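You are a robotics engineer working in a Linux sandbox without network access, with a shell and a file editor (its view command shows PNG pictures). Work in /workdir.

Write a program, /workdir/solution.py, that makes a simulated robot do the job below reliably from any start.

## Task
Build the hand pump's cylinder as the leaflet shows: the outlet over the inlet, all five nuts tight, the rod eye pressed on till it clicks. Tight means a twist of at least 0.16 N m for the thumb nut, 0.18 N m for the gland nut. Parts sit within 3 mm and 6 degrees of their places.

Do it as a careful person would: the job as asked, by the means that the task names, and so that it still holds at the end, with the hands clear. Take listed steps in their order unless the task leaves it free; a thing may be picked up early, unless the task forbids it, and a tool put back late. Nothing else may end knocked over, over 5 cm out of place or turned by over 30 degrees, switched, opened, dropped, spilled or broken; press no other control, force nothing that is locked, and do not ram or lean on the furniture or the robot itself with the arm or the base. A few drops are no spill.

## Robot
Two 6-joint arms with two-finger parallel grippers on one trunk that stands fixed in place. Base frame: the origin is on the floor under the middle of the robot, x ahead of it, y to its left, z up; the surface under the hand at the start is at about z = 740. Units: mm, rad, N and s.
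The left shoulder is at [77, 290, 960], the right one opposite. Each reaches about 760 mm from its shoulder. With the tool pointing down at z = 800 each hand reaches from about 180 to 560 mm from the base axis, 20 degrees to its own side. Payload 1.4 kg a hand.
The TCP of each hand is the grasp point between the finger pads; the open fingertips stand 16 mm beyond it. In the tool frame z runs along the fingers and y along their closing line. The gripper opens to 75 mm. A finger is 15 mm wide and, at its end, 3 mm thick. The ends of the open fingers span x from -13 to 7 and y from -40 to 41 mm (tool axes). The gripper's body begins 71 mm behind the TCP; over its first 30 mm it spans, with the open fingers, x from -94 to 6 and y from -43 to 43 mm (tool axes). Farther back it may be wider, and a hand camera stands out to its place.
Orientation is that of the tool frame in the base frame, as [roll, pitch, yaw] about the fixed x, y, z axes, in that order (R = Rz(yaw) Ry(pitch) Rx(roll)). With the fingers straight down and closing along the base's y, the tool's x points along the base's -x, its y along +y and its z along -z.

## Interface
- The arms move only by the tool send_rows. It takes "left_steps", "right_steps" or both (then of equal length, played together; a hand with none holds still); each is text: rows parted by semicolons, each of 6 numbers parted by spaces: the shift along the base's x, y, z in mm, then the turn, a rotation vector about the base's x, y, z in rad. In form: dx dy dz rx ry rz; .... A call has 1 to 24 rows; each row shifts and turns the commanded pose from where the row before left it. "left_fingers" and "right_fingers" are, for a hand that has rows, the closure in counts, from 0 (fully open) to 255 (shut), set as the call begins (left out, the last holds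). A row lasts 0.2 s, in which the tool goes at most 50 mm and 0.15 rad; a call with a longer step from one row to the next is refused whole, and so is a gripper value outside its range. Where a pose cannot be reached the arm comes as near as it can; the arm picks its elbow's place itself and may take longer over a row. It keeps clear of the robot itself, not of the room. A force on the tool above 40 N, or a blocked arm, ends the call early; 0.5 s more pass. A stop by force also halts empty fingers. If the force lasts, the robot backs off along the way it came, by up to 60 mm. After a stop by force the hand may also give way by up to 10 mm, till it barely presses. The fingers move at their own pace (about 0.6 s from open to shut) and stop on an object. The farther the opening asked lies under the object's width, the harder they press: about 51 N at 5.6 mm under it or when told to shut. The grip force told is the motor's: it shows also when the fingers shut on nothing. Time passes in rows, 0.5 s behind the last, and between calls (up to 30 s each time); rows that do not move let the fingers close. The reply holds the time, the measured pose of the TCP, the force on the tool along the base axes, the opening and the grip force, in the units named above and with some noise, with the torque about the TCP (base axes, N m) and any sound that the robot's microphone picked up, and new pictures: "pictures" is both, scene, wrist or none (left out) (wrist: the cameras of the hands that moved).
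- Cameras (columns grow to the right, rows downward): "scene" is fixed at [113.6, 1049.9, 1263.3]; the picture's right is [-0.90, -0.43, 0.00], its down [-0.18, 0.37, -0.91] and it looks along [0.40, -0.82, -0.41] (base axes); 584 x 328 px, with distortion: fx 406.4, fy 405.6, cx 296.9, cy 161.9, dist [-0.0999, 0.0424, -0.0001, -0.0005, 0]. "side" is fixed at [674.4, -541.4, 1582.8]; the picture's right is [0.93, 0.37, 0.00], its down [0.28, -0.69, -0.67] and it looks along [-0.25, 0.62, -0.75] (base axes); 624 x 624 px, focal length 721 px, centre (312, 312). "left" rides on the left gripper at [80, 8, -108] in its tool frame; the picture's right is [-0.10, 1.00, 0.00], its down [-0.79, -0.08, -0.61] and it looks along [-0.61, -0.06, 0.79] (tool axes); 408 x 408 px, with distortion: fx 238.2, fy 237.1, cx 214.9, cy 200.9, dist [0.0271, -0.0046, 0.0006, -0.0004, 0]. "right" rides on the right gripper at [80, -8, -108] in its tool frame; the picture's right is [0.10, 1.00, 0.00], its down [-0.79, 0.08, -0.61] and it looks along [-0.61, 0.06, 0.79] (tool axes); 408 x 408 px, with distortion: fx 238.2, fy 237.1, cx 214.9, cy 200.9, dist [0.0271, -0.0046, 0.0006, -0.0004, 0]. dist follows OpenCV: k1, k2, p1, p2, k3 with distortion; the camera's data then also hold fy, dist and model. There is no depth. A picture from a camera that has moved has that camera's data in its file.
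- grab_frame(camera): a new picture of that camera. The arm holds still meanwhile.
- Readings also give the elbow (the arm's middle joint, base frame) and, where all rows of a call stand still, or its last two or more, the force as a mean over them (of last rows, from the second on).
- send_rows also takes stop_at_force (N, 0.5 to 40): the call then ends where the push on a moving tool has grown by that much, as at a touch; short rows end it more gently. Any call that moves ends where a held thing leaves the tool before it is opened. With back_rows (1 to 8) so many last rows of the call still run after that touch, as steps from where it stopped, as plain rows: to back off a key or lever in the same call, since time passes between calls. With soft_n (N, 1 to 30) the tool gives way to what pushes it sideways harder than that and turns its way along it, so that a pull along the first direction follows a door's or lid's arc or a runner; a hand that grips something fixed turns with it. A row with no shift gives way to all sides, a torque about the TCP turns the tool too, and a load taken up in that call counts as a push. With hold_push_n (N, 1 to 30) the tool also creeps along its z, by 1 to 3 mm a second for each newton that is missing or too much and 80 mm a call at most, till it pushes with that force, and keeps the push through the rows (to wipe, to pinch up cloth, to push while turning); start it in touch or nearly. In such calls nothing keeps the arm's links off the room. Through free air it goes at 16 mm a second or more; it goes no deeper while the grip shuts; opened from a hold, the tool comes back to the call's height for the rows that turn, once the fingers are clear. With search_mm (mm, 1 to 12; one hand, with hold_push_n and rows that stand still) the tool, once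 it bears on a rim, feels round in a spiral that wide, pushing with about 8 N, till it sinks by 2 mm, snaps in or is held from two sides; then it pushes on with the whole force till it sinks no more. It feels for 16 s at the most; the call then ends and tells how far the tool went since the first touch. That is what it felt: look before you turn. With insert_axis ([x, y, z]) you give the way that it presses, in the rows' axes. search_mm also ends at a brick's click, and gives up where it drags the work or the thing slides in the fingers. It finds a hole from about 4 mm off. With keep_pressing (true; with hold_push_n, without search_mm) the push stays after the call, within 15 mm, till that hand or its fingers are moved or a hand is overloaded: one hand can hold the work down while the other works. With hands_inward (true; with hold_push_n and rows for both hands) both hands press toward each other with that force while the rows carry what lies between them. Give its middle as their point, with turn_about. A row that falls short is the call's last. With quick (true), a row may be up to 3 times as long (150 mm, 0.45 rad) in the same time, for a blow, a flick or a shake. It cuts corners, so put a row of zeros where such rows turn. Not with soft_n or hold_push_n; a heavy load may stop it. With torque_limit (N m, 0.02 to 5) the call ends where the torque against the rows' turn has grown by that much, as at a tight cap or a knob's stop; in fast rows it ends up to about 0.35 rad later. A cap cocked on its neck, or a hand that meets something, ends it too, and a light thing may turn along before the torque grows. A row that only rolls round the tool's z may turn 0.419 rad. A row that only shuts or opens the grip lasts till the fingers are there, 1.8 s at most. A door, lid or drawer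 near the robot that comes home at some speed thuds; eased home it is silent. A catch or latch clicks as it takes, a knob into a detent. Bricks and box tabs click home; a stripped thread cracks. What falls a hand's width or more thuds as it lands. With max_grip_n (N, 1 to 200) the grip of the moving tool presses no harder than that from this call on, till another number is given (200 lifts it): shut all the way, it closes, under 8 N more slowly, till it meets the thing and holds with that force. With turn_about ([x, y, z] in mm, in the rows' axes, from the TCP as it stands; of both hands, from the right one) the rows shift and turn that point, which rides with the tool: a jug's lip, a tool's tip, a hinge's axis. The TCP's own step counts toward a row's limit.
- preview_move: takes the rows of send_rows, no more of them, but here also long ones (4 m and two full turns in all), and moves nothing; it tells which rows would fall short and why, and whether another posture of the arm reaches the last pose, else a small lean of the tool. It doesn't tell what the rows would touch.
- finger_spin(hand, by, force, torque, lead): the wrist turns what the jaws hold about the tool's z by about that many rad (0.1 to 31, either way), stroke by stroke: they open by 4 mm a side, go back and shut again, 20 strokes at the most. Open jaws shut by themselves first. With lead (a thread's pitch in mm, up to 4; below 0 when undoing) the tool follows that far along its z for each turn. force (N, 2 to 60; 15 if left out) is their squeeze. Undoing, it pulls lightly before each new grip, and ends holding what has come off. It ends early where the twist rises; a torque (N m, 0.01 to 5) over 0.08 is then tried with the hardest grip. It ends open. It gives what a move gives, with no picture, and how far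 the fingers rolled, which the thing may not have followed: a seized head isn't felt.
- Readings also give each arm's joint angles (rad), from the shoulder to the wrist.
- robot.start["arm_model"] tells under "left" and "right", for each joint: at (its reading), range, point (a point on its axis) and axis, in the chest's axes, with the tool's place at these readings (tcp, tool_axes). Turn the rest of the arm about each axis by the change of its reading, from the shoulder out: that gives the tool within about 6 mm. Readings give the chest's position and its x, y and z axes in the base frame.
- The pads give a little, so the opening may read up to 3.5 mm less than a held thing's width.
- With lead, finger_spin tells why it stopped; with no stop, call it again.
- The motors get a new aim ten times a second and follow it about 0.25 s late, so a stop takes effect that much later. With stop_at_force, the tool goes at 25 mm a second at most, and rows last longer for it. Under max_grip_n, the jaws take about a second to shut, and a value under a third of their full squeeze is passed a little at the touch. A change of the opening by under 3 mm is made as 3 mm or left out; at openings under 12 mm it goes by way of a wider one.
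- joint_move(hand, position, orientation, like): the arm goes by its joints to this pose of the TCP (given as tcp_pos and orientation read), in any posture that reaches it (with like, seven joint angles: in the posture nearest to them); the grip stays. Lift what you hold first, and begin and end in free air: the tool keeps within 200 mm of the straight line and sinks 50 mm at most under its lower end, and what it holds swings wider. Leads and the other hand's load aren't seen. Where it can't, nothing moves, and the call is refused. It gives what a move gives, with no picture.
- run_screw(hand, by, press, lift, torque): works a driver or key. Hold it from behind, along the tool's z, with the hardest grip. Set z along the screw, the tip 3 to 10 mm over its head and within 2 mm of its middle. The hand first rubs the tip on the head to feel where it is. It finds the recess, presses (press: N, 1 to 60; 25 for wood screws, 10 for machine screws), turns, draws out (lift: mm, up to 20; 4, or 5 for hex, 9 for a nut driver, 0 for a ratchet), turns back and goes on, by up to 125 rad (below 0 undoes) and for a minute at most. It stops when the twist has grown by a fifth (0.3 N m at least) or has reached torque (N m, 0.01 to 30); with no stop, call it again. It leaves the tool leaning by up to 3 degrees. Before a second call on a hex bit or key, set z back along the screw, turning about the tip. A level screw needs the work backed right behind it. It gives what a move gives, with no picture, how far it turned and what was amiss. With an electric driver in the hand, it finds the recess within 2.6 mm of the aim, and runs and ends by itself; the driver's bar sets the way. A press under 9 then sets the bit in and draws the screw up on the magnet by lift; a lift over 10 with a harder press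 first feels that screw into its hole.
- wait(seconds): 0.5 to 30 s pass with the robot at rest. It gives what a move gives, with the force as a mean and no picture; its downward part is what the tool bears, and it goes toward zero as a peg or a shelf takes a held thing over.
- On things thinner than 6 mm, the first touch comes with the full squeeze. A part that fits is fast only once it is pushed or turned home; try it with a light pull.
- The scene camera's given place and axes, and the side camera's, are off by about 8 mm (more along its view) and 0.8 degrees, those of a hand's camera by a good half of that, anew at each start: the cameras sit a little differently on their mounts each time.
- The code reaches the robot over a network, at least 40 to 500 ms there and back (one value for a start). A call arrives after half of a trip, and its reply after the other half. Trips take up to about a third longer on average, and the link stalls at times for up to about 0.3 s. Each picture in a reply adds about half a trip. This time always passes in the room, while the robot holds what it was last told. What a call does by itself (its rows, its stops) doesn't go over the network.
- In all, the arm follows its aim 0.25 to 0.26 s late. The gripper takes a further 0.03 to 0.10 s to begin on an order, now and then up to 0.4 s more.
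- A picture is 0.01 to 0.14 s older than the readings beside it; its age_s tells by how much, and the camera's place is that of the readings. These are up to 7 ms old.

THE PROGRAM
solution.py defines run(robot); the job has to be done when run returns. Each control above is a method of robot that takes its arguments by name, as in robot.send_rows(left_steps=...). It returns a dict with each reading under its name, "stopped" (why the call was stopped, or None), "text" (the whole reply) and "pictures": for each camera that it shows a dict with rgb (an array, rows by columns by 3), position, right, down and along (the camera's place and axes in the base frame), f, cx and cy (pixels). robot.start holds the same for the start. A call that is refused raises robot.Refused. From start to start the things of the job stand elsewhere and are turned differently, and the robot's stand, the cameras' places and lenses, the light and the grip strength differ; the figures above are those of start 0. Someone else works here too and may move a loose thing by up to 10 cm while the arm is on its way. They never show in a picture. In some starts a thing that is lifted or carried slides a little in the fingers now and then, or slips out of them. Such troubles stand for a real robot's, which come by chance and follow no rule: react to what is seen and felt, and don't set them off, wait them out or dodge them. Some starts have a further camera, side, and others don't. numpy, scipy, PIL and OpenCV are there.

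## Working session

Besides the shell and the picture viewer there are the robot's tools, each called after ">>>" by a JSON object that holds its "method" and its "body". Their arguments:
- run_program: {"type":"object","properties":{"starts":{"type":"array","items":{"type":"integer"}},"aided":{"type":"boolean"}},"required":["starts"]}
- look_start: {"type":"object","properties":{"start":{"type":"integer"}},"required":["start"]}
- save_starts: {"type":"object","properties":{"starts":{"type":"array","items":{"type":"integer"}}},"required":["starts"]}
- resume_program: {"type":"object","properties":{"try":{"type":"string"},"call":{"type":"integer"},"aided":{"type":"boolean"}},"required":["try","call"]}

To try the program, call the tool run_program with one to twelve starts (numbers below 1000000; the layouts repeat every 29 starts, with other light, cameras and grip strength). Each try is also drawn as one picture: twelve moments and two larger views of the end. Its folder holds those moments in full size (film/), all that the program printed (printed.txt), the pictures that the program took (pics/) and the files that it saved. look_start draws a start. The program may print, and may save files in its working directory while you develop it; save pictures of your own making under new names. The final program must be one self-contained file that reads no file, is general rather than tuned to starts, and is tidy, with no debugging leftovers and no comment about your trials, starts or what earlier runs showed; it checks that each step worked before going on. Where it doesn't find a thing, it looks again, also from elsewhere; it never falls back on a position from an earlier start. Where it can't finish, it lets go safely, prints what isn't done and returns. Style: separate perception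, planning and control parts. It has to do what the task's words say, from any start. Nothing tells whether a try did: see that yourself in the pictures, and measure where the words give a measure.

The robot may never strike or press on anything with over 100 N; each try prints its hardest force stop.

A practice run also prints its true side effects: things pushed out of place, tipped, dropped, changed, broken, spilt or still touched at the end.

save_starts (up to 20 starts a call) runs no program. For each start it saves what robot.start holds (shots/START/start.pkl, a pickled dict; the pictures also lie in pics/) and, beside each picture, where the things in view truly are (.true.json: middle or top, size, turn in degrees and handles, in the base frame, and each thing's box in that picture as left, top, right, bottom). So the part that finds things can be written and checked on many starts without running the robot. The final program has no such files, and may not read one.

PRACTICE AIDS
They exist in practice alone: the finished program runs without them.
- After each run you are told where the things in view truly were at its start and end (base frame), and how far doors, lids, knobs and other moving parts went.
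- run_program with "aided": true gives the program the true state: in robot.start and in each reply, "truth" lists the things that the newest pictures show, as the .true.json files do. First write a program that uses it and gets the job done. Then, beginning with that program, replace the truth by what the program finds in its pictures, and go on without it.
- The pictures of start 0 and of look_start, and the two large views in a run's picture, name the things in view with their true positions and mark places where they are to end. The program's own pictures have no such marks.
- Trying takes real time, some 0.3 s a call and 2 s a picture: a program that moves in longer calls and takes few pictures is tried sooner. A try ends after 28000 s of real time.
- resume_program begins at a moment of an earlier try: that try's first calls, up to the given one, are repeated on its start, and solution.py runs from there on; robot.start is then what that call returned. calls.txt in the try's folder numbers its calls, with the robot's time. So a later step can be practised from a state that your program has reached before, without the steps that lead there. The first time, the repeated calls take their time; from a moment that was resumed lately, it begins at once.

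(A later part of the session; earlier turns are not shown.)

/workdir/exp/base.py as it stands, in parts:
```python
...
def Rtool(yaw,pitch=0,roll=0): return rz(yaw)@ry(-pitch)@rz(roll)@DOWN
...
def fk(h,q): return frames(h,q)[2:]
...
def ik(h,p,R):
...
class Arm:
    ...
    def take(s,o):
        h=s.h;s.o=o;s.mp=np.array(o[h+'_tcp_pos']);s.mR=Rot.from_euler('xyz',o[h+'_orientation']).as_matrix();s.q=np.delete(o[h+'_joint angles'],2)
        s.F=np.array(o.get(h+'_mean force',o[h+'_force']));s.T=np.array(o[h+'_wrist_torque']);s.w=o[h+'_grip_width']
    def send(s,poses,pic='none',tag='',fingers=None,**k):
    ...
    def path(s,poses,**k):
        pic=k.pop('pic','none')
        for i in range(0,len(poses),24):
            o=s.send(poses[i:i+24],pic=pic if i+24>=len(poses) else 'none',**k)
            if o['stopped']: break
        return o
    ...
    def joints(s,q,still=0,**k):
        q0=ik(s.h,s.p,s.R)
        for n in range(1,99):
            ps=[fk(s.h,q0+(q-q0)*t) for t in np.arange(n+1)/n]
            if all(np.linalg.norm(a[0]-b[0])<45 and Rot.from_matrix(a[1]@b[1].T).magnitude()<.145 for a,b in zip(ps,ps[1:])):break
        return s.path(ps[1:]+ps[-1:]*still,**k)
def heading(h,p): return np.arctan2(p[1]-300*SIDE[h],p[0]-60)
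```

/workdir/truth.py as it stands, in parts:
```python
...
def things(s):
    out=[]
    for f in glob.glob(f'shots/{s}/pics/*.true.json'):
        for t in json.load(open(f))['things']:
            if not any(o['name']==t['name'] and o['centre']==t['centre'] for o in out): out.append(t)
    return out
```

View /workdir/v/a.png

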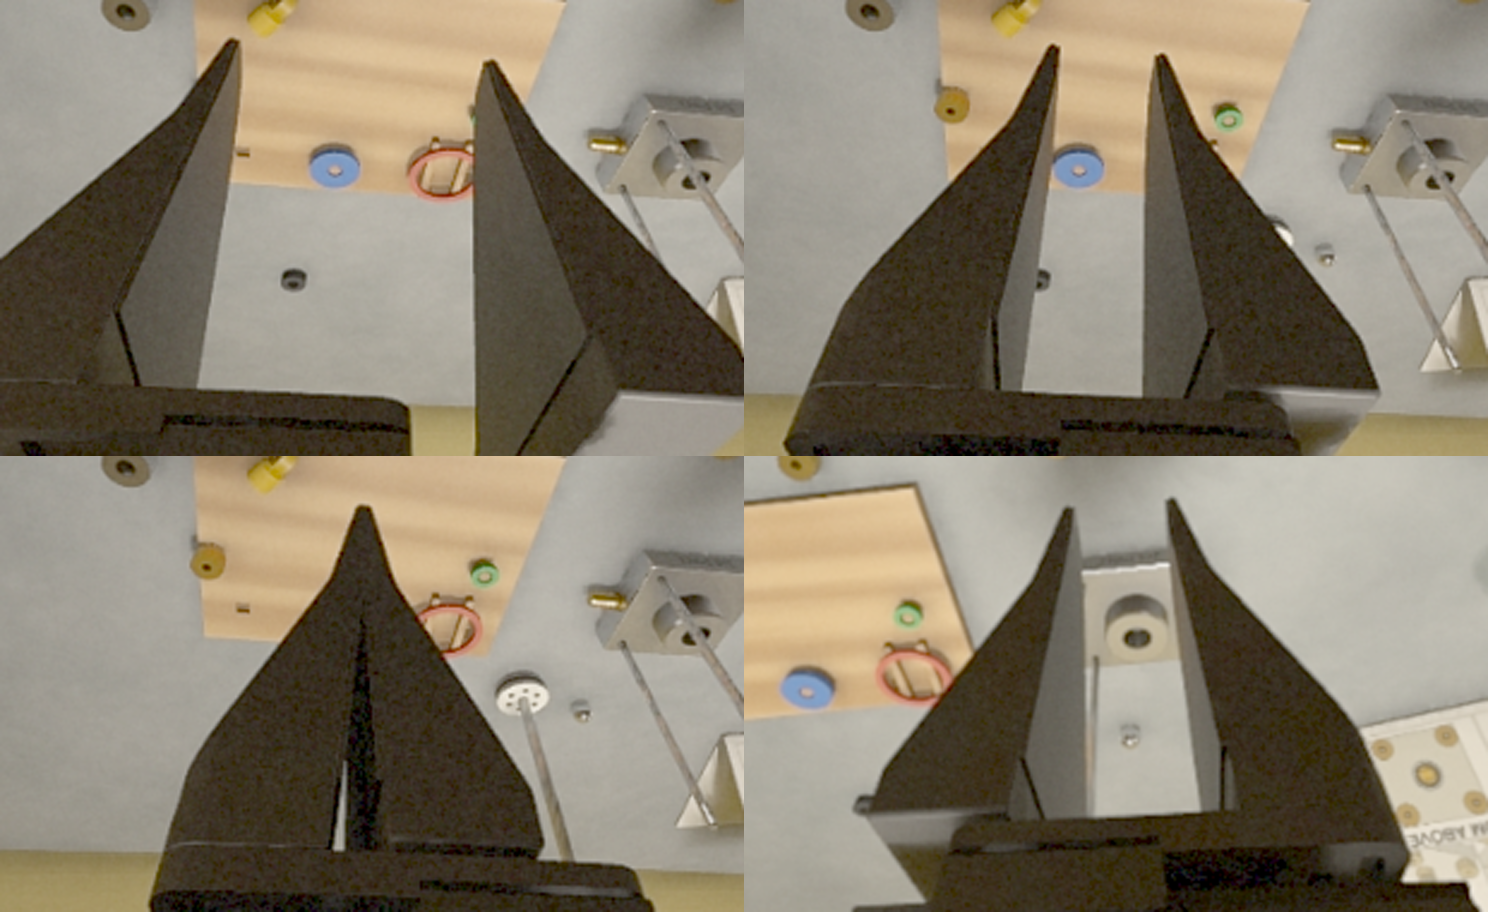

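```bash
cd /workdir && ls -la . exp v runs && cat exp/base.py && cat exp/vis.py
```

```text
.:
total 44
drwxr-xr-x  8 agent agent 4096 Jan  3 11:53 .
drwxr-xr-x 22 root  root  4096 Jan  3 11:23 ..
drwxr-xr-x  2 agent agent 4096 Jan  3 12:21 exp
drwxr-xr-x  2 agent agent 4096 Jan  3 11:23 pics
drwxr-xr-x  7 agent agent 4096 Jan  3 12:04 runs
drwxr-xr-x 42 agent agent 4096 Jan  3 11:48 shots
-rw-r--r--  1 agent agent 7128 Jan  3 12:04 solution.py
drwxr-xr-x  3 agent agent 4096 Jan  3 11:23 start0
-rw-r--r--  1 agent agent  262 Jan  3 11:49 truth.py
drwxr-xr-x  2 agent agent 4096 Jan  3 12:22 v

exp:
total 64
drwxr-xr-x 2 agent agent 4096 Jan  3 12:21 .
drwxr-xr-x 8 agent agent 4096 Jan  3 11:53 ..
-rw-r--r-- 1 agent agent 4052 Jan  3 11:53 base.py
-rw-r--r-- 1 agent agent 3076 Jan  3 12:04 close.py
-rw-r--r-- 1 agent agent  559 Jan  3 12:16 e2.py
-rw-r--r-- 1 agent agent 1378 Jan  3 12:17 e3.py
-rw-r--r-- 1 agent agent 2145 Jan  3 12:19 e4.py
-rw-r--r-- 1 agent agent 1292 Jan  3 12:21 e5.py
-rw-r--r-- 1 agent agent 8958 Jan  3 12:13 edges.py
-rw-r--r-- 1 agent agent 2384 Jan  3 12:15 errmodel.py
-rw-r--r-- 1 agent agent 1086 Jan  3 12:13 fitcams.py
-rw-r--r-- 1 agent agent 3005 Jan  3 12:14 fitdims.py
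-rw-r--r-- 1 agent agent 1020 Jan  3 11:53 tour.py
-rw-r--r-- 1 agent agent 1438 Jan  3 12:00 vis.py

runs:
total 28
drwxr-xr-x 7 agent agent 4096 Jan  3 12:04 .
drwxr-xr-x 8 agent agent 4096 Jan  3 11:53 ..
drwxr-xr-x 4 agent agent 4096 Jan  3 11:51 003_start0
drwxr-xr-x 4 agent agent 4096 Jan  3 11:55 004_start0
drwxr-xr-x 4 agent agent 4096 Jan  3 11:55 004_start4
drwxr-xr-x 4 agent agent 4096 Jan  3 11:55 004_start6
drwxr-xr-x 4 agent agent 4096 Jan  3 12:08 005_start0

v:
total 217840
drwxr-xr-x 2 agent agent      4096 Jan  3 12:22 .
drwxr-xr-x 8 agent agent      4096 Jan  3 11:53 ..
-rw-r--r-- 1 agent agent   1315649 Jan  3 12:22 a.png
-rw-r--r-- 1 agent agent   1320631 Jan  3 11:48 b.png
-rw-r--r-- 1 agent agent 104565762 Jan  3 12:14 cams.pkl
-rw-r--r-- 1 agent agent 104556589 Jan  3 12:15 cams2.pkl
-rw-r--r-- 1 agent agent      1268 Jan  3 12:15 dims.pkl
-rw-r--r-- 1 agent agent      3175 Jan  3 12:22 err.pkl
-rw-r--r-- 1 agent agent   3833101 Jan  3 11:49 side0.png
-rw-r--r-- 1 agent agent   3710542 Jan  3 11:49 side1.png
-rw-r--r-- 1 agent agent   3739330 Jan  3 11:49 side2.png
import numpy as np, time, pickle
from scipy.spatial.transform import Rotation as Rot
np.set_printoptions(precision=2,suppress=True,linewidth=170)
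SIDE={'left':1,'right':-1}
def rx(a): c,s=np.cos(a),np.sin(a); return np.array([[1,0,0],[0,c,-s],[0,s,c]])
def ry(a): c,s=np.cos(a),np.sin(a); return np.array([[c,0,s],[0,1,0],[-s,0,c]])
def rz(a): c,s=np.cos(a),np.sin(a); return np.array([[c,-s,0],[s,c,0],[0,0,1]])
DOWN=np.diag([-1.,1,-1])
def Rtool(yaw,pitch=0,roll=0): return rz(yaw)@ry(-pitch)@rz(roll)@DOWN
LO=np.array([-2.583,-1.536,.035,-1.536,.035,-2.059])+.11
HI=np.array([3.019,2.059,3.054,1.536,3.107,2.059])-.11
def frames(h,q):
    s=SIDE[h]; P=[];A=[]
    p=np.array([60.,300*s,960]);R=rz(-s*q[0]);P.append(p);A.append(np.array([0,0,-s]))
    p=p+R@[20,0,0];P.append(p);A.append(R[:,1]);R=R@ry(q[1])
    p=p+R@[0,0,264];P.append(p);A.append(R[:,1]);R=R@ry(q[2]-np.pi/2)
    p=p+R@[245,0,60];P.append(p);A.append(R[:,1]);R=R@ry(q[3]-np.pi/2)
    p=p+R@[0,0,-74];P.append(p);A.append(s*R[:,0]);R=R@rx(s*(q[4]-np.pi/2))
    P.append(p);A.append(s*R[:,2]);R=R@rz(s*q[5])
    return np.array(P),np.array(A,float),p+R@[-44,0,-166.3],R@DOWN
def fk(h,q): return frames(h,q)[2:]
def jac(h,q):
    P,A,p,R=frames(h,q); return np.vstack([np.cross(A,p-P).T,A.T])
def ik(h,p,R):
    s=SIDE[h]; w=np.asarray(p,float)-166.3*R[:,2]-44*R[:,0]-[60,300*s,960]
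    a=np.arctan2(w[1],w[0]); M=rz(-a)@R@DOWN
    b=np.arcsin(np.clip(-M[1,2],-1,1)); pit=np.arctan2(M[0,2],M[2,2]); c=np.arctan2(M[1,0],M[1,1])
    r=np.hypot(w[0],w[1])-20+74*np.sin(pit); z=w[2]+74*np.cos(pit)
    L2=np.hypot(245,60); d2=r*r+z*z; ce=(d2-264**2-L2**2)/(2*264*L2)
    if abs(ce)>1: return None
    e=np.arccos(ce); q2=np.arctan2(r,z)-np.arctan2(L2*np.sin(e),264+L2*ce); q3=e+np.arctan2(60,245)
    return np.array([-s*a,q2,q3,pit-q2-q3+np.pi,s*b+np.pi/2,s*c])
def ok(h,p,R,m=0):
    q=ik(h,p,R); return q is not None and (q>LO+m).all() and (q<HI-m).all()
class Arm:
    def __init__(s,robot,h,log):
        s.r=robot;s.h=h;s.log=log;s.take(robot.start);s.p,s.R=s.mp.copy(),s.mR.copy()
    def take(s,o):
        h=s.h;s.o=o;s.mp=np.array(o[h+'_tcp_pos']);s.mR=Rot.from_euler('xyz',o[h+'_orientation']).as_matrix();s.q=np.delete(o[h+'_joint angles'],2)
        s.F=np.array(o.get(h+'_mean force',o[h+'_force']));s.T=np.array(o[h+'_wrist_torque']);s.w=o[h+'_grip_width']
    def send(s,poses,pic='none',tag='',fingers=None,**k):
        rows=[];p,R=s.p,s.R
        for p1,R1 in poses:
            rows.append(' '.join(f'{v:.5f}' for v in np.r_[p1-p,Rot.from_matrix(R1@R.T).as_rotvec()]));p,R=p1,R1
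        if fingers is not None:k[s.h+'_fingers']=int(fingers)
        o=s.r.send_rows(**{s.h+'_steps':';'.join(rows)},pictures=pic,**k)
        s.take(o);s.p,s.R=p,R
        extra=[l for l in o['text'].split('\n') if not l.startswith(('left_','right_','chest','clock','stops so','left joints allow','right joints allow'))]
        if extra: print(tag,extra)
        if 'commanded pose is now' in o['text']: s.p,s.R=s.mp.copy(),s.mR.copy()
        s.log.append(dict(h=s.h,tag=tag,p=s.p,R=s.R,o=o))
        return o
    def path(s,poses,**k):
        pic=k.pop('pic','none')
        for i in range(0,len(poses),24):
            o=s.send(poses[i:i+24],pic=pic if i+24>=len(poses) else 'none',**k)
            if o['stopped']: break
        return o
    def line(s,p,R=None,v=30,still=0,**k):
        R=s.R if R is None else R;d=np.array(p,float)-s.p; w=Rot.from_matrix(R@s.R.T).as_rotvec()
        n=int(max(1,np.ceil(np.linalg.norm(d)/v),np.ceil(np.linalg.norm(w)/0.14)))
        return s.path([(s.p+d*t,Rot.from_rotvec(w*t).as_matrix()@s.R) for t in np.minimum(1,np.arange(1,n+1+still)/n)],**k)
    def joints(s,q,still=0,**k):
        q0=ik(s.h,s.p,s.R)
        for n in range(1,99):
            ps=[fk(s.h,q0+(q-q0)*t) for t in np.arange(n+1)/n]
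            if all(np.linalg.norm(a[0]-b[0])<45 and Rot.from_matrix(a[1]@b[1].T).magnitude()<.145 for a,b in zip(ps,ps[1:])):break
        return s.path(ps[1:]+ps[-1:]*still,**k)
def heading(h,p): return np.arctan2(p[1]-300*SIDE[h],p[0]-60)
from base import *
import cv2
from PIL import Image
class Cam:
    def __init__(s,pic):
        s.rgb=pic['rgb'];s.p=np.array(pic['position'],float)
        U,_,V=np.linalg.svd(np.array([pic['right'],pic['down'],pic['along']]).T);s.R=U@V
        s.f=np.array([pic['f'],pic.get('fy',pic['f'])]);s.c=np.array([pic['cx'],pic['cy']]);s.d=np.array(pic.get('dist',np.zeros(5)))
    def pc(s,X):
        x,y=X[...,0]/X[...,2],X[...,1]/X[...,2];r=np.minimum(x*x+y*y,4);k1,k2,p1,p2,k3=s.d;g=1+r*(k1+r*(k2+r*k3))
        return np.stack([x*g+2*p1*x*y+p2*(r+2*x*x),y*g+p1*(r+2*y*y)+2*p2*x*y],-1)*s.f+s.c
    def proj(s,X,p=None,R=None):
        return s.pc((np.asarray(X,float)-(s.p if p is None else p))@(s.R if R is None else R))
    def ray(s,uv):
        K=np.array([[s.f[0],0,s.c[0]],[0,s.f[1],s.c[1]],[0,0,1]])
        n=cv2.undistortPoints(np.asarray(uv,float).reshape(-1,1,2),K,s.d).reshape(-1,2)
        return np.c_[n,np.ones(len(n))]@s.R.T
    def hit(s,uv,z):
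        d=s.ray(uv);return s.p+d*((z-s.p[2])/d[:,2])[:,None]
def circ(c,r,z,n=24):
    a=np.arange(n)*2*np.pi/n;return np.c_[c[0]+r*np.cos(a),c[1]+r*np.sin(a),np.full(n,z)]
def sheet(ims,cols,name='v/a.png'):
    h=max(i.shape[0] for i in ims);w=max(i.shape[1] for i in ims);W=np.zeros((h*((len(ims)+cols-1)//cols),w*cols,3),np.uint8)
    for i,im in enumerate(ims): W[(i//cols)*h:(i//cols)*h+im.shape[0],(i%cols)*w:(i%cols)*w+im.shape[1]]=im
    Image.fromarray(W).save(name)
```

```bash
cd /workdir && cat exp/edges.py && cat exp/errmodel.py && cat truth.py exp/truth.py 2>/dev/null
```

```text
from vis import *
XA=np.array([[0,0,1.],[0,1,0],[-1,0,0]])
class Tube:
    def __init__(s,r,z0,z1,hole=0,at=(0,0),F=np.eye(3),opaque=True,rims='tb',sides=True):
        s.__dict__.update(locals())
        s.o=F@np.array([at[0],at[1],0.])
    def edges(s,eye,step,n=None):
        e=(eye-s.o)@s.F;P=[];T=[];I=[]
        def ring(r,z,k,half):
            m=max(8,int(2*np.pi*r/step));a=(np.arange(m)+.5)*2*np.pi/m;c,si=np.cos(a),np.sin(a)
            v=(c*e[0]+si*e[1]>r) if half else np.ones(m,bool)
            P.append(np.c_[r*c,r*si,np.full(m,z)][v]);T.append(np.c_[-si,c,0*c][v]);I.append(np.full(v.sum(),k))
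        for k,(nm,z,face) in enumerate((('t',s.z1,e[2]>s.z1),('b',s.z0,e[2]<s.z0))):
            if nm in s.rims: ring(s.r,z,k,not face and s.opaque)
            if s.hole and face: ring(s.hole,z,2,False)
        d=np.hypot(e[0],e[1])
        if s.sides and d>s.r*1.05:
            m=max(1,int((s.z1-s.z0)/step));z=s.z0+(np.arange(m)+.5)/m*(s.z1-s.z0)
            for sg in(1,-1):
                a=np.arctan2(e[1],e[0])+sg*np.arccos(s.r/d)
                P.append(np.c_[np.full(m,s.r*np.cos(a)),np.full(m,s.r*np.sin(a)),z]);T.append(np.tile([0,0,1.],(m,1)));I.append(np.full(m,3))
        if not P: return np.zeros((0,3)),np.zeros((0,3)),np.zeros(0,int)
        return np.vstack(P)@s.F.T+s.o,np.vstack(T)@s.F.T,np.concatenate(I)
    def blocks(s,X,eye,grow=-.3):
        if not s.opaque or s.hole>15: return np.zeros(len(X),bool)
        p=(X-s.o)@s.F;d=(eye-s.o)@s.F-p
        a=d[:,0]**2+d[:,1]**2+1e-9;b=(p[:,0]*d[:,0]+p[:,1]*d[:,1])/a;c=(p[:,0]**2+p[:,1]**2-(s.r+grow)**2)/a
        D=b*b-c;q=np.sqrt(np.maximum(D,0));t0=(s.z0-grow-p[:,2])/(d[:,2]+1e-9);t1=(s.z1+grow-p[:,2])/(d[:,2]+1e-9)
        return (D>0)&(np.maximum(np.maximum(-b-q,np.minimum(t0,t1)),0)<np.minimum(np.minimum(-b+q,np.maximum(t0,t1)),1))
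class Box:
    def __init__(s,hx,hy,z0,z1,at=(0,0),rims='tb'):
        s.c=np.array([at[0],at[1],(z0+z1)/2]);s.h=np.array([hx,hy,(z1-z0)/2]);s.rims=rims
    def edges(s,eye,step):
        e=eye-s.c;P=[];T=[];I=[]
        for k in range(3):
            i,j=(k+1)%3,(k+2)%3
            for a in(1,-1):
                for b in(1,-1):
                    if a*e[i]>s.h[i] or b*e[j]>s.h[j]:
                        m=max(1,int(2*s.h[k]/step));p=np.zeros((m,3));p[:,i]=a*s.h[i];p[:,j]=b*s.h[j];p[:,k]=((np.arange(m)+.5)/m*2-1)*s.h[k]
                        kind=3 if k==2 else int(p[0,2]<0)
                        if kind==1 and 'b' not in s.rims: continue
                        P.append(p+s.c);T.append(np.tile(np.eye(3)[k],(m,1)));I.append(np.full(m,kind))
        return np.vstack(P),np.vstack(T),np.concatenate(I)
    def blocks(s,X,eye,grow=-.3):
        d=eye-X+1e-9;t0=(s.c-s.h-grow-X)/d;t1=(s.c+s.h+grow-X)/d
        return np.maximum(np.minimum(t0,t1).max(1),0)<np.minimum(np.maximum(t0,t1).min(1),1)
class Ball:
    def __init__(s,r): s.r=r;s.c=np.array([0,0,r])
    def edges(s,eye,step):
        e=eye-s.c;d=np.linalg.norm(e);e=e/d;u=np.cross(e,[0,.1,1]);u/=np.linalg.norm(u);v=np.cross(e,u)
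        m=max(8,int(2*np.pi*s.r/step));a=np.arange(m)[:,None]*2*np.pi/m
        return s.c+e*s.r**2/d+s.r*np.sqrt(1-(s.r/d)**2)*(u*np.cos(a)+v*np.sin(a)),v*np.cos(a)-u*np.sin(a),np.zeros(m,int)
    def blocks(s,X,eye,grow=-.3):
        d=eye-X;t=np.clip(((s.c-X)*d).sum(1)/(d*d).sum(1),0,1);return np.linalg.norm(X+d*t[:,None]-s.c,axis=1)<s.r+grow
DIM=dict(fh=45,fz=20,bz=38,br=22,bh=10,rr=3,rp=35,rz=168,ir=6,iz=10,hh=45,hz=16,gz=35,gr=10,gh=5.5,hr=3.7,hp=35,oz=8,
 nr=11.2,nz=14,n0=4,nh=3,Gr=14.5,Gz=17,Gh=5.5,ur=12,uz=10,uh=5.5,sr=28.5,sh=23.5,sz=4,dr=19,dh=5.5,dz=4,er=10,eh=5.5,ez=5,
 Br=27,Bh=24,Bz=115,pr=22.5,pz=14,qr=5,qz=163,pp=14,ph=3,ar=9.5,Px=115,Py=95,Pz=12)
def shapes(D):
    g=type('D',(),D);C=[(1,1),(1,-1),(-1,1),(-1,-1)]
    return {'cylinder foot':[Box(g.fh,g.fh,0,g.fz),Tube(g.br,g.fz,g.bz,g.bh),Tube(g.ir,45,70,at=(-g.iz,0),F=XA)]+[Tube(g.rr,g.fz,g.rz,at=(a*g.rp,b*g.rp)) for a,b in C],
     'cylinder head':[Box(g.hh,g.hh,0,g.hz),Tube(g.gr,g.hz,g.gz,g.gh),Tube(g.ir,45,70,at=(-g.oz,0),F=XA)]+[Tube(g.hr,1,g.hz,at=(a*g.hp,b*g.hp),rims='t',sides=False) for a,b in C],
     'thumb nut':[Tube(g.nr,g.n0,g.nz,g.nh)],'gland nut':[Tube(g.Gr,0,g.Gz,g.Gh)],'rubber buffer':[Tube(g.ur,0,g.uz,g.uh)],
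     'barrel seal':[Tube(g.sr,0,g.sz,g.sh)],'valve disc':[Tube(g.dr,0,g.dz,g.dh)],'gland seal':[Tube(g.er,0,g.ez,g.eh)],
     'clear barrel':[Tube(g.Br,0,g.Bz,g.Bh,opaque=False)],'valve ball':[Ball(g.ar)],
     'pump piston':[Tube(g.pr,0,g.pz),Tube(g.qr,g.pz,g.qz)],'parts board':[Box(g.Px,g.Py,0,g.Pz)]}
def world(truth):
    out=[]
    for t in truth:
        if t['name'] in('rod eye','pump leaflet') or t['tilt']: continue
        out.append(dict(name=t['name'],p=np.array([*t['centre'][:2],t['foot_top_z'][0]]),R=rz(np.radians(t['yaw']))))
        if t['name'] in('cylinder foot','cylinder head'): out[-1]['p']=out[-1]['p']-12.5*out[-1]['R'][:,0]
        out[-1]['p0']=out[-1]['p'].copy();out[-1]['dy']=0
    return out
def fingermask(cam,o,h):
    w=o[h+'_grip_width']/2;p=np.array(o[h+'_tcp_pos']);R=Rot.from_euler('xyz',o[h+'_orientation']).as_matrix();m=np.zeros((408,408),np.uint8)
    parts=[[(x,s*(w+y),z) for x,y,z in[(7,0,16),(7,3,16),(-13,0,16),(-13,3,16),(7,30,-60),(7,0,-60),(-60,0,-40),(-60,25,-40),(7,30,-71)]] for s in(1,-1)]
    parts.append([(x,y,z) for x in(7,-94) for y in(-70,70) for z in(-60,-100)])
    for P in parts: cv2.fillConvexPoly(m,cv2.convexHull(cam.proj(np.array(P)@R.T+p).astype(np.int32)),1)
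    return cv2.dilate(m,np.ones((19,19),np.uint8))>0
def edgels(cam,W,S,mask,px=4):
    out=[]
    for wi,t in enumerate(W):
        z=(t['p']-cam.p)@cam.R[:,2]
        if z<20: continue
        eye=(cam.p-t['p'])@t['R'];step=max(z,100)/238*px
        for k,s in enumerate(S[t['name']]):
            P,T,I=s.edges(eye,step)
            out.append((P@t['R'].T+t['p'],T@t['R'].T,np.c_[np.full(len(P),wi),np.full(len(P),k),I]))
    X,T,I=[np.concatenate(a) for a in zip(*out)]
    uv=cam.proj(X);v=(((X-cam.p)@cam.R)[:,2]>30)&(uv>5).all(1)&(uv<402).all(1)
    X,T,I,uv=X[v],T[v],I[v],uv[v];v=~mask[uv[:,1].astype(int),uv[:,0].astype(int)]
    for wi,t in enumerate(W):
        eye=(cam.p-t['p'])@t['R'];P=(X-t['p'])@t['R']
        for k,s in enumerate(S[t['name']]): v&=~s.blocks(P,eye)|((I[:,0]==wi)&(I[:,1]==k))
    X,T,I,uv=X[v],T[v],I[v],uv[v]
    t=cam.proj(X+T*.1)-uv;t/=np.linalg.norm(t,axis=1)[:,None]+1e-12
    return X,I,uv,np.c_[t[:,1],-t[:,0]]
def profiles(cam,uv,n,reach):
    if not hasattr(cam,'img'): cam.img=cv2.GaussianBlur(cam.rgb.astype(np.float32),(0,0),.6)
    s=np.arange(-reach-1,reach+1.01,.5);G=(uv[:,None]+n[:,None]*s[None,:,None]).astype(np.float32);t=np.c_[-n[:,1],n[:,0]][:,None].astype(np.float32)
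    V=sum(cv2.remap(cam.img,(G+t*k)[...,0],(G+t*k)[...,1],cv2.INTER_LINEAR,borderMode=cv2.BORDER_REPLICATE) for k in(-1,0,1))/3
    D=np.linalg.norm(V[:,2:]-V[:,:-2],axis=2);return s[1:-1],D,V[:,1:-1].mean(2)
def match(cam,uv,n,reach):
    s,D,V=profiles(cam,uv,n,reach)
    pk=(D[:,1:-1]>=D[:,:-2])&(D[:,1:-1]>D[:,2:]);st=D[:,1:-1]/(V[:,1:-1]+25)
    sc=pk*np.minimum(st,.3)**.7*np.exp(-.5*(s[1:-1]/(reach*.6))**2)
    j=sc.argmax(1)+1;i=np.arange(len(uv));a,b,c=D[i,j-1],D[i,j],D[i,j+1]
    off=s[j]+.25*(a-c)/np.minimum(a-2*b+c,-1e-6);w=np.clip((st[i,j-1]-.03)/.12,0,1)*(sc[i,j-1]>0)
    return np.where(w>0,off,0),w
def draw(cam,uv,w=None,k=2):
    im=cv2.resize(cam.rgb,None,fx=k,fy=k,interpolation=cv2.INTER_CUBIC)
    for i,u in enumerate(uv): cv2.circle(im,tuple((((u+.5)*k-.5)*16).astype(int)),12,(0,255,0) if w is None or w[i]>.3 else (255,0,255),-1,cv2.LINE_AA,4)
    return im
def camjac(cam,X,n):
    Y=(X-cam.p)@cam.R;u=cam.pc(Y);g=np.stack([((cam.pc(Y+e*.01)-u)*n).sum(1)/.01 for e in np.eye(3)],1)@cam.R.T
    return g,np.c_[-g,-np.cross(X-cam.p,g)]
def coarse(cam,W,S,mask):
    img=cv2.GaussianBlur(np.log(cam.rgb.astype(np.float32)+15),(0,0),1.3);gx,gy=cv2.Sobel(img,-1,1,0)/8,cv2.Sobel(img,-1,0,1)/8
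    maps=np.stack([np.minimum(np.linalg.norm(gx*np.cos(a)+gy*np.sin(a),axis=2),.12)-.7*np.minimum(np.linalg.norm(-gx*np.sin(a)+gy*np.cos(a),axis=2),.12) for a in np.arange(12)*np.pi/12])*~mask
    X,I,uv,n=edgels(cam,W,S,mask,7);b=np.round(np.arctan2(n[:,1],n[:,0])/np.pi*12).astype(int)%12
    g=np.radians(np.arange(-6.5,6.6,.5));Rs=Rot.from_rotvec(np.stack(np.meshgrid(g,g,g[3:-3:3]),-1).reshape(-1,3)).as_matrix()
    Y=(X-cam.p)@cam.R;u=np.clip(np.round(cam.pc(Y@Rs)).astype(int),0,407);sc=maps[b,u[...,1],u[...,0]].mean(1)
    cam.R=cam.R@Rs[sc.argmax()]
def refine(cam,W,S,mask,reaches=(10,7,5,4,3,2.5,2)):
    p0=cam.p.copy()
    for r in reaches:
        X,I,uv,n=edgels(cam,W,S,mask);off,w0=match(cam,uv,n,r);g,J=camjac(cam,X,n);d=np.zeros(6)
        for _ in range(5):
            e=off-J@d;w=w0/(1+(e/(r*.25))**2);H=J.T@(J*w[:,None])+np.diag([1/15**2]*3+[1]*3);d=np.linalg.solve(H,J.T@(w*off)+np.r_[(p0-cam.p)/15**2,0,0,0])
        cam.p=cam.p+d[:3];cam.R=Rot.from_rotvec(d[3:]).as_matrix()@cam.R
    return X,I,uv,n,e,w,H
from edges import *
from scipy.optimize import least_squares
O=pickle.load(open('v/cams2.pkl','rb'))
MOUNT={}
for h in SIDE:
    L=[]
    for o in O:
        if o['h']==h:
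            r=o['e']['o'];R=Rot.from_euler('xyz',r[h+'_orientation']).as_matrix();L.append((R.T@(o['cam'].p0-r[h+'_tcp_pos']),R.T@o['cam'].R0))
    MOUNT[h]=(np.mean([l[0] for l in L],0),Rot.from_matrix([l[1] for l in L]).mean().as_matrix())
    print(h,MOUNT[h][0],np.std([l[0] for l in L],0),Rot.from_matrix(MOUNT[h][1]).as_rotvec().round(4).tolist())
def grav(h,q):
    P,A,p,R=frames(h,q);M=[(2,1.47,(P[1]+P[2])/2),(3,.98,(P[2]+P[3])/2),(4,.47,P[3]*.3+P[4]*.7),(5,.4,P[4]+R[:,2]*20),(6,.7,P[4]+R[:,2]*80+R[:,0]*5)]
    return np.array([sum(A[j]@np.cross(c-P[j],[0,0,-9.81*m])/1000 for k,m,c in M if k>j) for j in range(6)])
groups={}
for o in O:
    h=o['h'];R=o['cam'].R0@MOUNT[h][1].T;o['q0']=ik(h,o['cam'].p0-R@MOUNT[h][0],R);o['g']=grav(h,o['q0']);o['dir']=np.tanh((ik(h,o['e']['p'],o['e']['R'])-o['q0'])/.005)
    o['L']=np.linalg.cholesky(np.linalg.inv(np.linalg.inv(o['H'])*2+np.diag([.3**2]*3+[.0006**2]*3))).T
    groups.setdefault((o['run'][-1],h),[]).append(o)
def pred(x,o,terms):
    q=o['q0']+x[6:12]+sum(x[12+6*i:18+6*i]*f(o) for i,f in enumerate(terms));p,R=fk(o['h'],q);m,M=MOUNT[o['h']]
    return p+R@(m+x[:3]),R@Rot.from_rotvec(x[3:6]).as_matrix()@M
def err(x,o,terms):
    p,R=pred(x,o,terms);return np.r_[o['cam'].p-p,Rot.from_matrix(o['cam'].R@R.T).as_rotvec()]
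if __name__=='__main__':
  T=dict(g=lambda o:o['g'],dir=lambda o:o['dir'],sg=lambda o:np.tanh(o['g']/.1),lin=lambda o:o['q0']-[0,.5,1.4,1.2,1.57,0],sin=lambda o:np.sin(o['q0']),cos=lambda o:np.cos(o['q0']))
  for names in ([],['g'],['g','dir'],['g','sg'],['g','lin'],['g','sg','dir']):
    terms=[T[n] for n in names];print('==',names)
    for key,G in groups.items():
        n=12+6*len(terms);pr=np.r_[[3]*3,[.01]*3,[.05]*6,[.02]*(n-12)]
        s=least_squares(lambda x:np.r_[np.concatenate([o['L']@err(x,o,terms) for o in G]),x/pr],np.zeros(n),loss='soft_l1',x_scale=pr)
        E=np.array([err(s.x,o,terms) for o in G]);m=np.median(abs(E),0)*1.48
        print(key,len(G),round(s.cost/len(G),1),m[:3].round(1),(m[3:]*1000).round(1),end=' ')
        if len(names)==1 or names==['g','sg','dir']: print('\n     ',s.x[:3].round(1),*[(v*1000).round(1) for v in np.split(s.x[3:],np.arange(3,n-3,6))],end='')
        print()
import json,glob
def things(s):
    out=[]
    for f in glob.glob(f'shots/{s}/pics/*.true.json'):
        for t in json.load(open(f))['things']:
            if not any(o['name']==t['name'] and o['centre']==t['centre'] for o in out): out.append(t)
    return out
```

View /workdir/start0/pics/000_side.png

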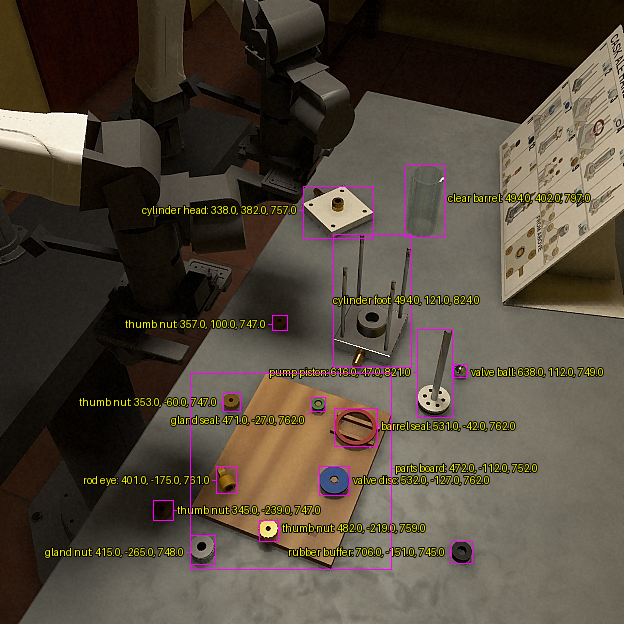

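```bash
cd /workdir && python -c "
import truth
for t in truth.things(0)[:4]: print(t)
" && cat > exp/stair.py <<'EOF'
def run(robot):
    import os
    print(os.getcwd(), os.path.exists('/workdir/exp/base.py'), os.listdir('.'))
    log=[];a=Arm(robot,'left',log)
    T={t['name']:t for t in robot.start['truth']}
    f=np.array(T['cylinder foot']['centre']);hd=heading('left',f)
    p=np.array([60+370*np.cos(hd),300+370*np.sin(hd),950])
    q=ik('left',p,Rtool(hd,0));a.joints(q,still=2,pic='wrist',tag='0')
    for j,st in enumerate([.0015,.004,.004,.003,.003,.003]):
        for d in [1]*11+[-1]*13:
            q=q.copy();q[j]+=d*st
            a.send([fk('left',q)],pic='wrist',tag=str(j))
    for k in range(3):
        o=robot.wait(seconds=3);a.take(o);print(a.mp)
    pickle.dump(dict(log=log,start=robot.start),open('log.pkl','wb'))
EOF
cat exp/base.py exp/stair.py > solution.py
```

```text
{'name': 'valve ball', 'centre': [638.0, 112.0, 749.0], 'size': [19.0, 19.0, 19.0], 'yaw': -70.0, 'tilt': 0, 'foot_top_z': [740.0, 759.0], 'box': [453, 364, 467, 377]}
{'name': 'barrel seal', 'centre': [531.0, -42.0, 762.0], 'size': [57.0, 57.0, 4.0], 'yaw': 0.0, 'tilt': 0, 'foot_top_z': [760.0, 764.0], 'box': [334, 408, 377, 446]}
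{'name': 'clear barrel', 'centre': [494.0, 402.0, 797.0], 'size': [54.0, 54.0, 115.0], 'yaw': -146.0, 'tilt': 0, 'foot_top_z': [740.0, 855.0], 'box': [405, 165, 444, 237]}
{'name': 'pump piston', 'centre': [616.0, 47.0, 821.0], 'size': [45.0, 45.0, 163.0], 'yaw': -174.0, 'tilt': 0, 'foot_top_z': [740.0, 903.0], 'box': [417, 329, 452, 417]}
```

>>> {"method": "run_program", "body": {"starts": [0,4], "aided": true}}

```text
start 0: the program ran to its end; ended at 161 s after 148 calls; force stops 0; side effects: none; picture: runs/006_start0/film.png
truly, at the start (base frame, mm): valve ball middle [638.0, 112.0, 749.0], turned -70.0 degrees; barrel seal middle [531.0, -42.0, 762.0], turned 0.0 degrees; clear barrel middle [494.0, 402.0, 797.0], turned -146.0 degrees; pump piston middle [616.0, 47.0, 821.0], turned -174.0 degrees; valve disc middle [532.0, -127.0, 762.0], turned 0.0 degrees; cylinder head middle [338.0, 382.0, 757.0], turned 146.0 degrees; gland seal middle [471.0, -27.0, 762.0], turned 0.0 degrees; rubber buffer middle [706.0, -151.0, 745.0], turned 75.0 degrees; thumb nut middle [353.0, -60.0, 747.0], turned -4.0 degrees; thumb nut middle [345.0, -239.0, 747.0], turned -176.0 degrees; thumb nut middle [482.0, -219.0, 759.0], turned 160.0 degrees; thumb nut middle [357.0, 100.0, 747.0], turned -175.0 degrees; gland nut middle [415.0, -265.0, 748.0], turned 58.0 degrees; rod eye middle [401.0, -175.0, 761.0], turned 140.0 degrees; cylinder foot middle [494.0, 121.0, 824.0], turned -90.0 degrees; parts board middle [472.0, -112.0, 752.0], turned -90.0 degrees
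truly, at the end (base frame, mm): valve ball middle [638.0, 112.0, 749.0], turned -70.0 degrees; barrel seal middle [531.0, -42.0, 762.0], turned 0.0 degrees; clear barrel middle [494.0, 402.0, 797.0], turned -146.0 degrees; pump piston middle [616.0, 47.0, 821.0], turned -174.0 degrees; valve disc middle [532.0, -127.0, 762.0], turned 0.0 degrees; cylinder head middle [338.0, 382.0, 757.0], turned 146.0 degrees; gland seal middle [471.0, -27.0, 762.0], turned 0.0 degrees; rubber buffer middle [706.0, -151.0, 745.0], turned 75.0 degrees; thumb nut middle [353.0, -60.0, 747.0], turned -4.0 degrees; thumb nut middle [345.0, -239.0, 747.0], turned -176.0 degrees; thumb nut middle [482.0, -219.0, 759.0], turned 160.0 degrees; thumb nut middle [357.0, 100.0, 747.0], turned -175.0 degrees; gland nut middle [415.0, -265.0, 748.0], turned 58.0 degrees; rod eye middle [401.0, -175.0, 761.0], turned 140.0 degrees; cylinder foot middle [494.0, 121.0, 824.0], turned -90.0 degrees; parts board middle [472.0, -112.0, 752.0], turned -90.0 degrees
/workdir/runs/006_start0 True ['.link', 'solution.py', 'printed.txt', 'pics']
[404.7 158.5 946.2]
[404.7 158.5 946.2]
[404.7 158.5 946.2]

start 4: the program ran to its end; ended at 130 s after 148 calls; force stops 0; side effects: none; picture: runs/006_start4/film.png
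truly, at the start (base frame, mm): valve ball middle [384.0, -120.0, 749.0], turned -14.0 degrees; barrel seal middle [536.0, 57.0, 762.0], turned 10.0 degrees; clear barrel middle [319.0, 309.0, 797.0], turned -166.0 degrees; pump piston middle [492.0, 474.0, 821.0], turned 106.0 degrees; valve disc middle [553.0, -26.0, 762.0], turned 10.0 degrees; cylinder head middle [344.0, 465.0, 757.0], turned -45.0 degrees; gland seal middle [474.0, 61.0, 762.0], turned 10.0 degrees; rubber buffer middle [553.0, 218.0, 745.0], turned 103.0 degrees; thumb nut middle [601.0, -164.0, 747.0], turned 8.0 degrees; thumb nut middle [534.0, -185.0, 747.0], turned -146.0 degrees; thumb nut middle [344.0, 30.0, 747.0], turned 71.0 degrees; thumb nut middle [393.0, 97.0, 747.0], turned -90.0 degrees; gland nut middle [624.0, 70.0, 748.0], turned 138.0 degrees; rod eye middle [483.0, 21.0, 761.0], turned -39.0 degrees; cylinder foot middle [470.0, 210.0, 824.0], turned -80.0 degrees; parts board middle [492.0, -22.0, 752.0], turned -80.0 degrees
truly, at the end (base frame, mm): valve ball middle [384.0, -120.0, 749.0], turned -14.0 degrees; barrel seal middle [536.0, 57.0, 762.0], turned 10.0 degrees; clear barrel middle [319.0, 309.0, 797.0], turned -166.0 degrees; pump piston middle [492.0, 474.0, 821.0], turned 106.0 degrees; valve disc middle [553.0, -26.0, 762.0], turned 10.0 degrees; cylinder head middle [344.0, 465.0, 757.0], turned -45.0 degrees; gland seal middle [474.0, 61.0, 762.0], turned 10.0 degrees; rubber buffer middle [553.0, 218.0, 745.0], turned 103.0 degrees; thumb nut middle [601.0, -164.0, 747.0], turned 8.0 degrees; thumb nut middle [534.0, -185.0, 747.0], turned -146.0 degrees; thumb nut middle [344.0, 30.0, 747.0], turned 71.0 degrees; thumb nut middle [393.0,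 97.0, 747.0], turned -90.0 degrees; gland nut middle [624.0, 70.0, 748.0], turned 138.0 degrees; rod eye middle [483.0, 21.0, 761.0], turned -39.0 degrees; cylinder foot middle [470.0, 210.0, 824.0], turned -80.0 degrees; parts board middle [492.0, -22.0, 752.0], turned -80.0 degrees
/workdir/runs/006_start4 True ['.link', 'solution.py', 'printed.txt', 'pics']
[422.1 220.2 945.4]
[422.1 220.2 945.4]
[422.1 220.2 945.4]
```

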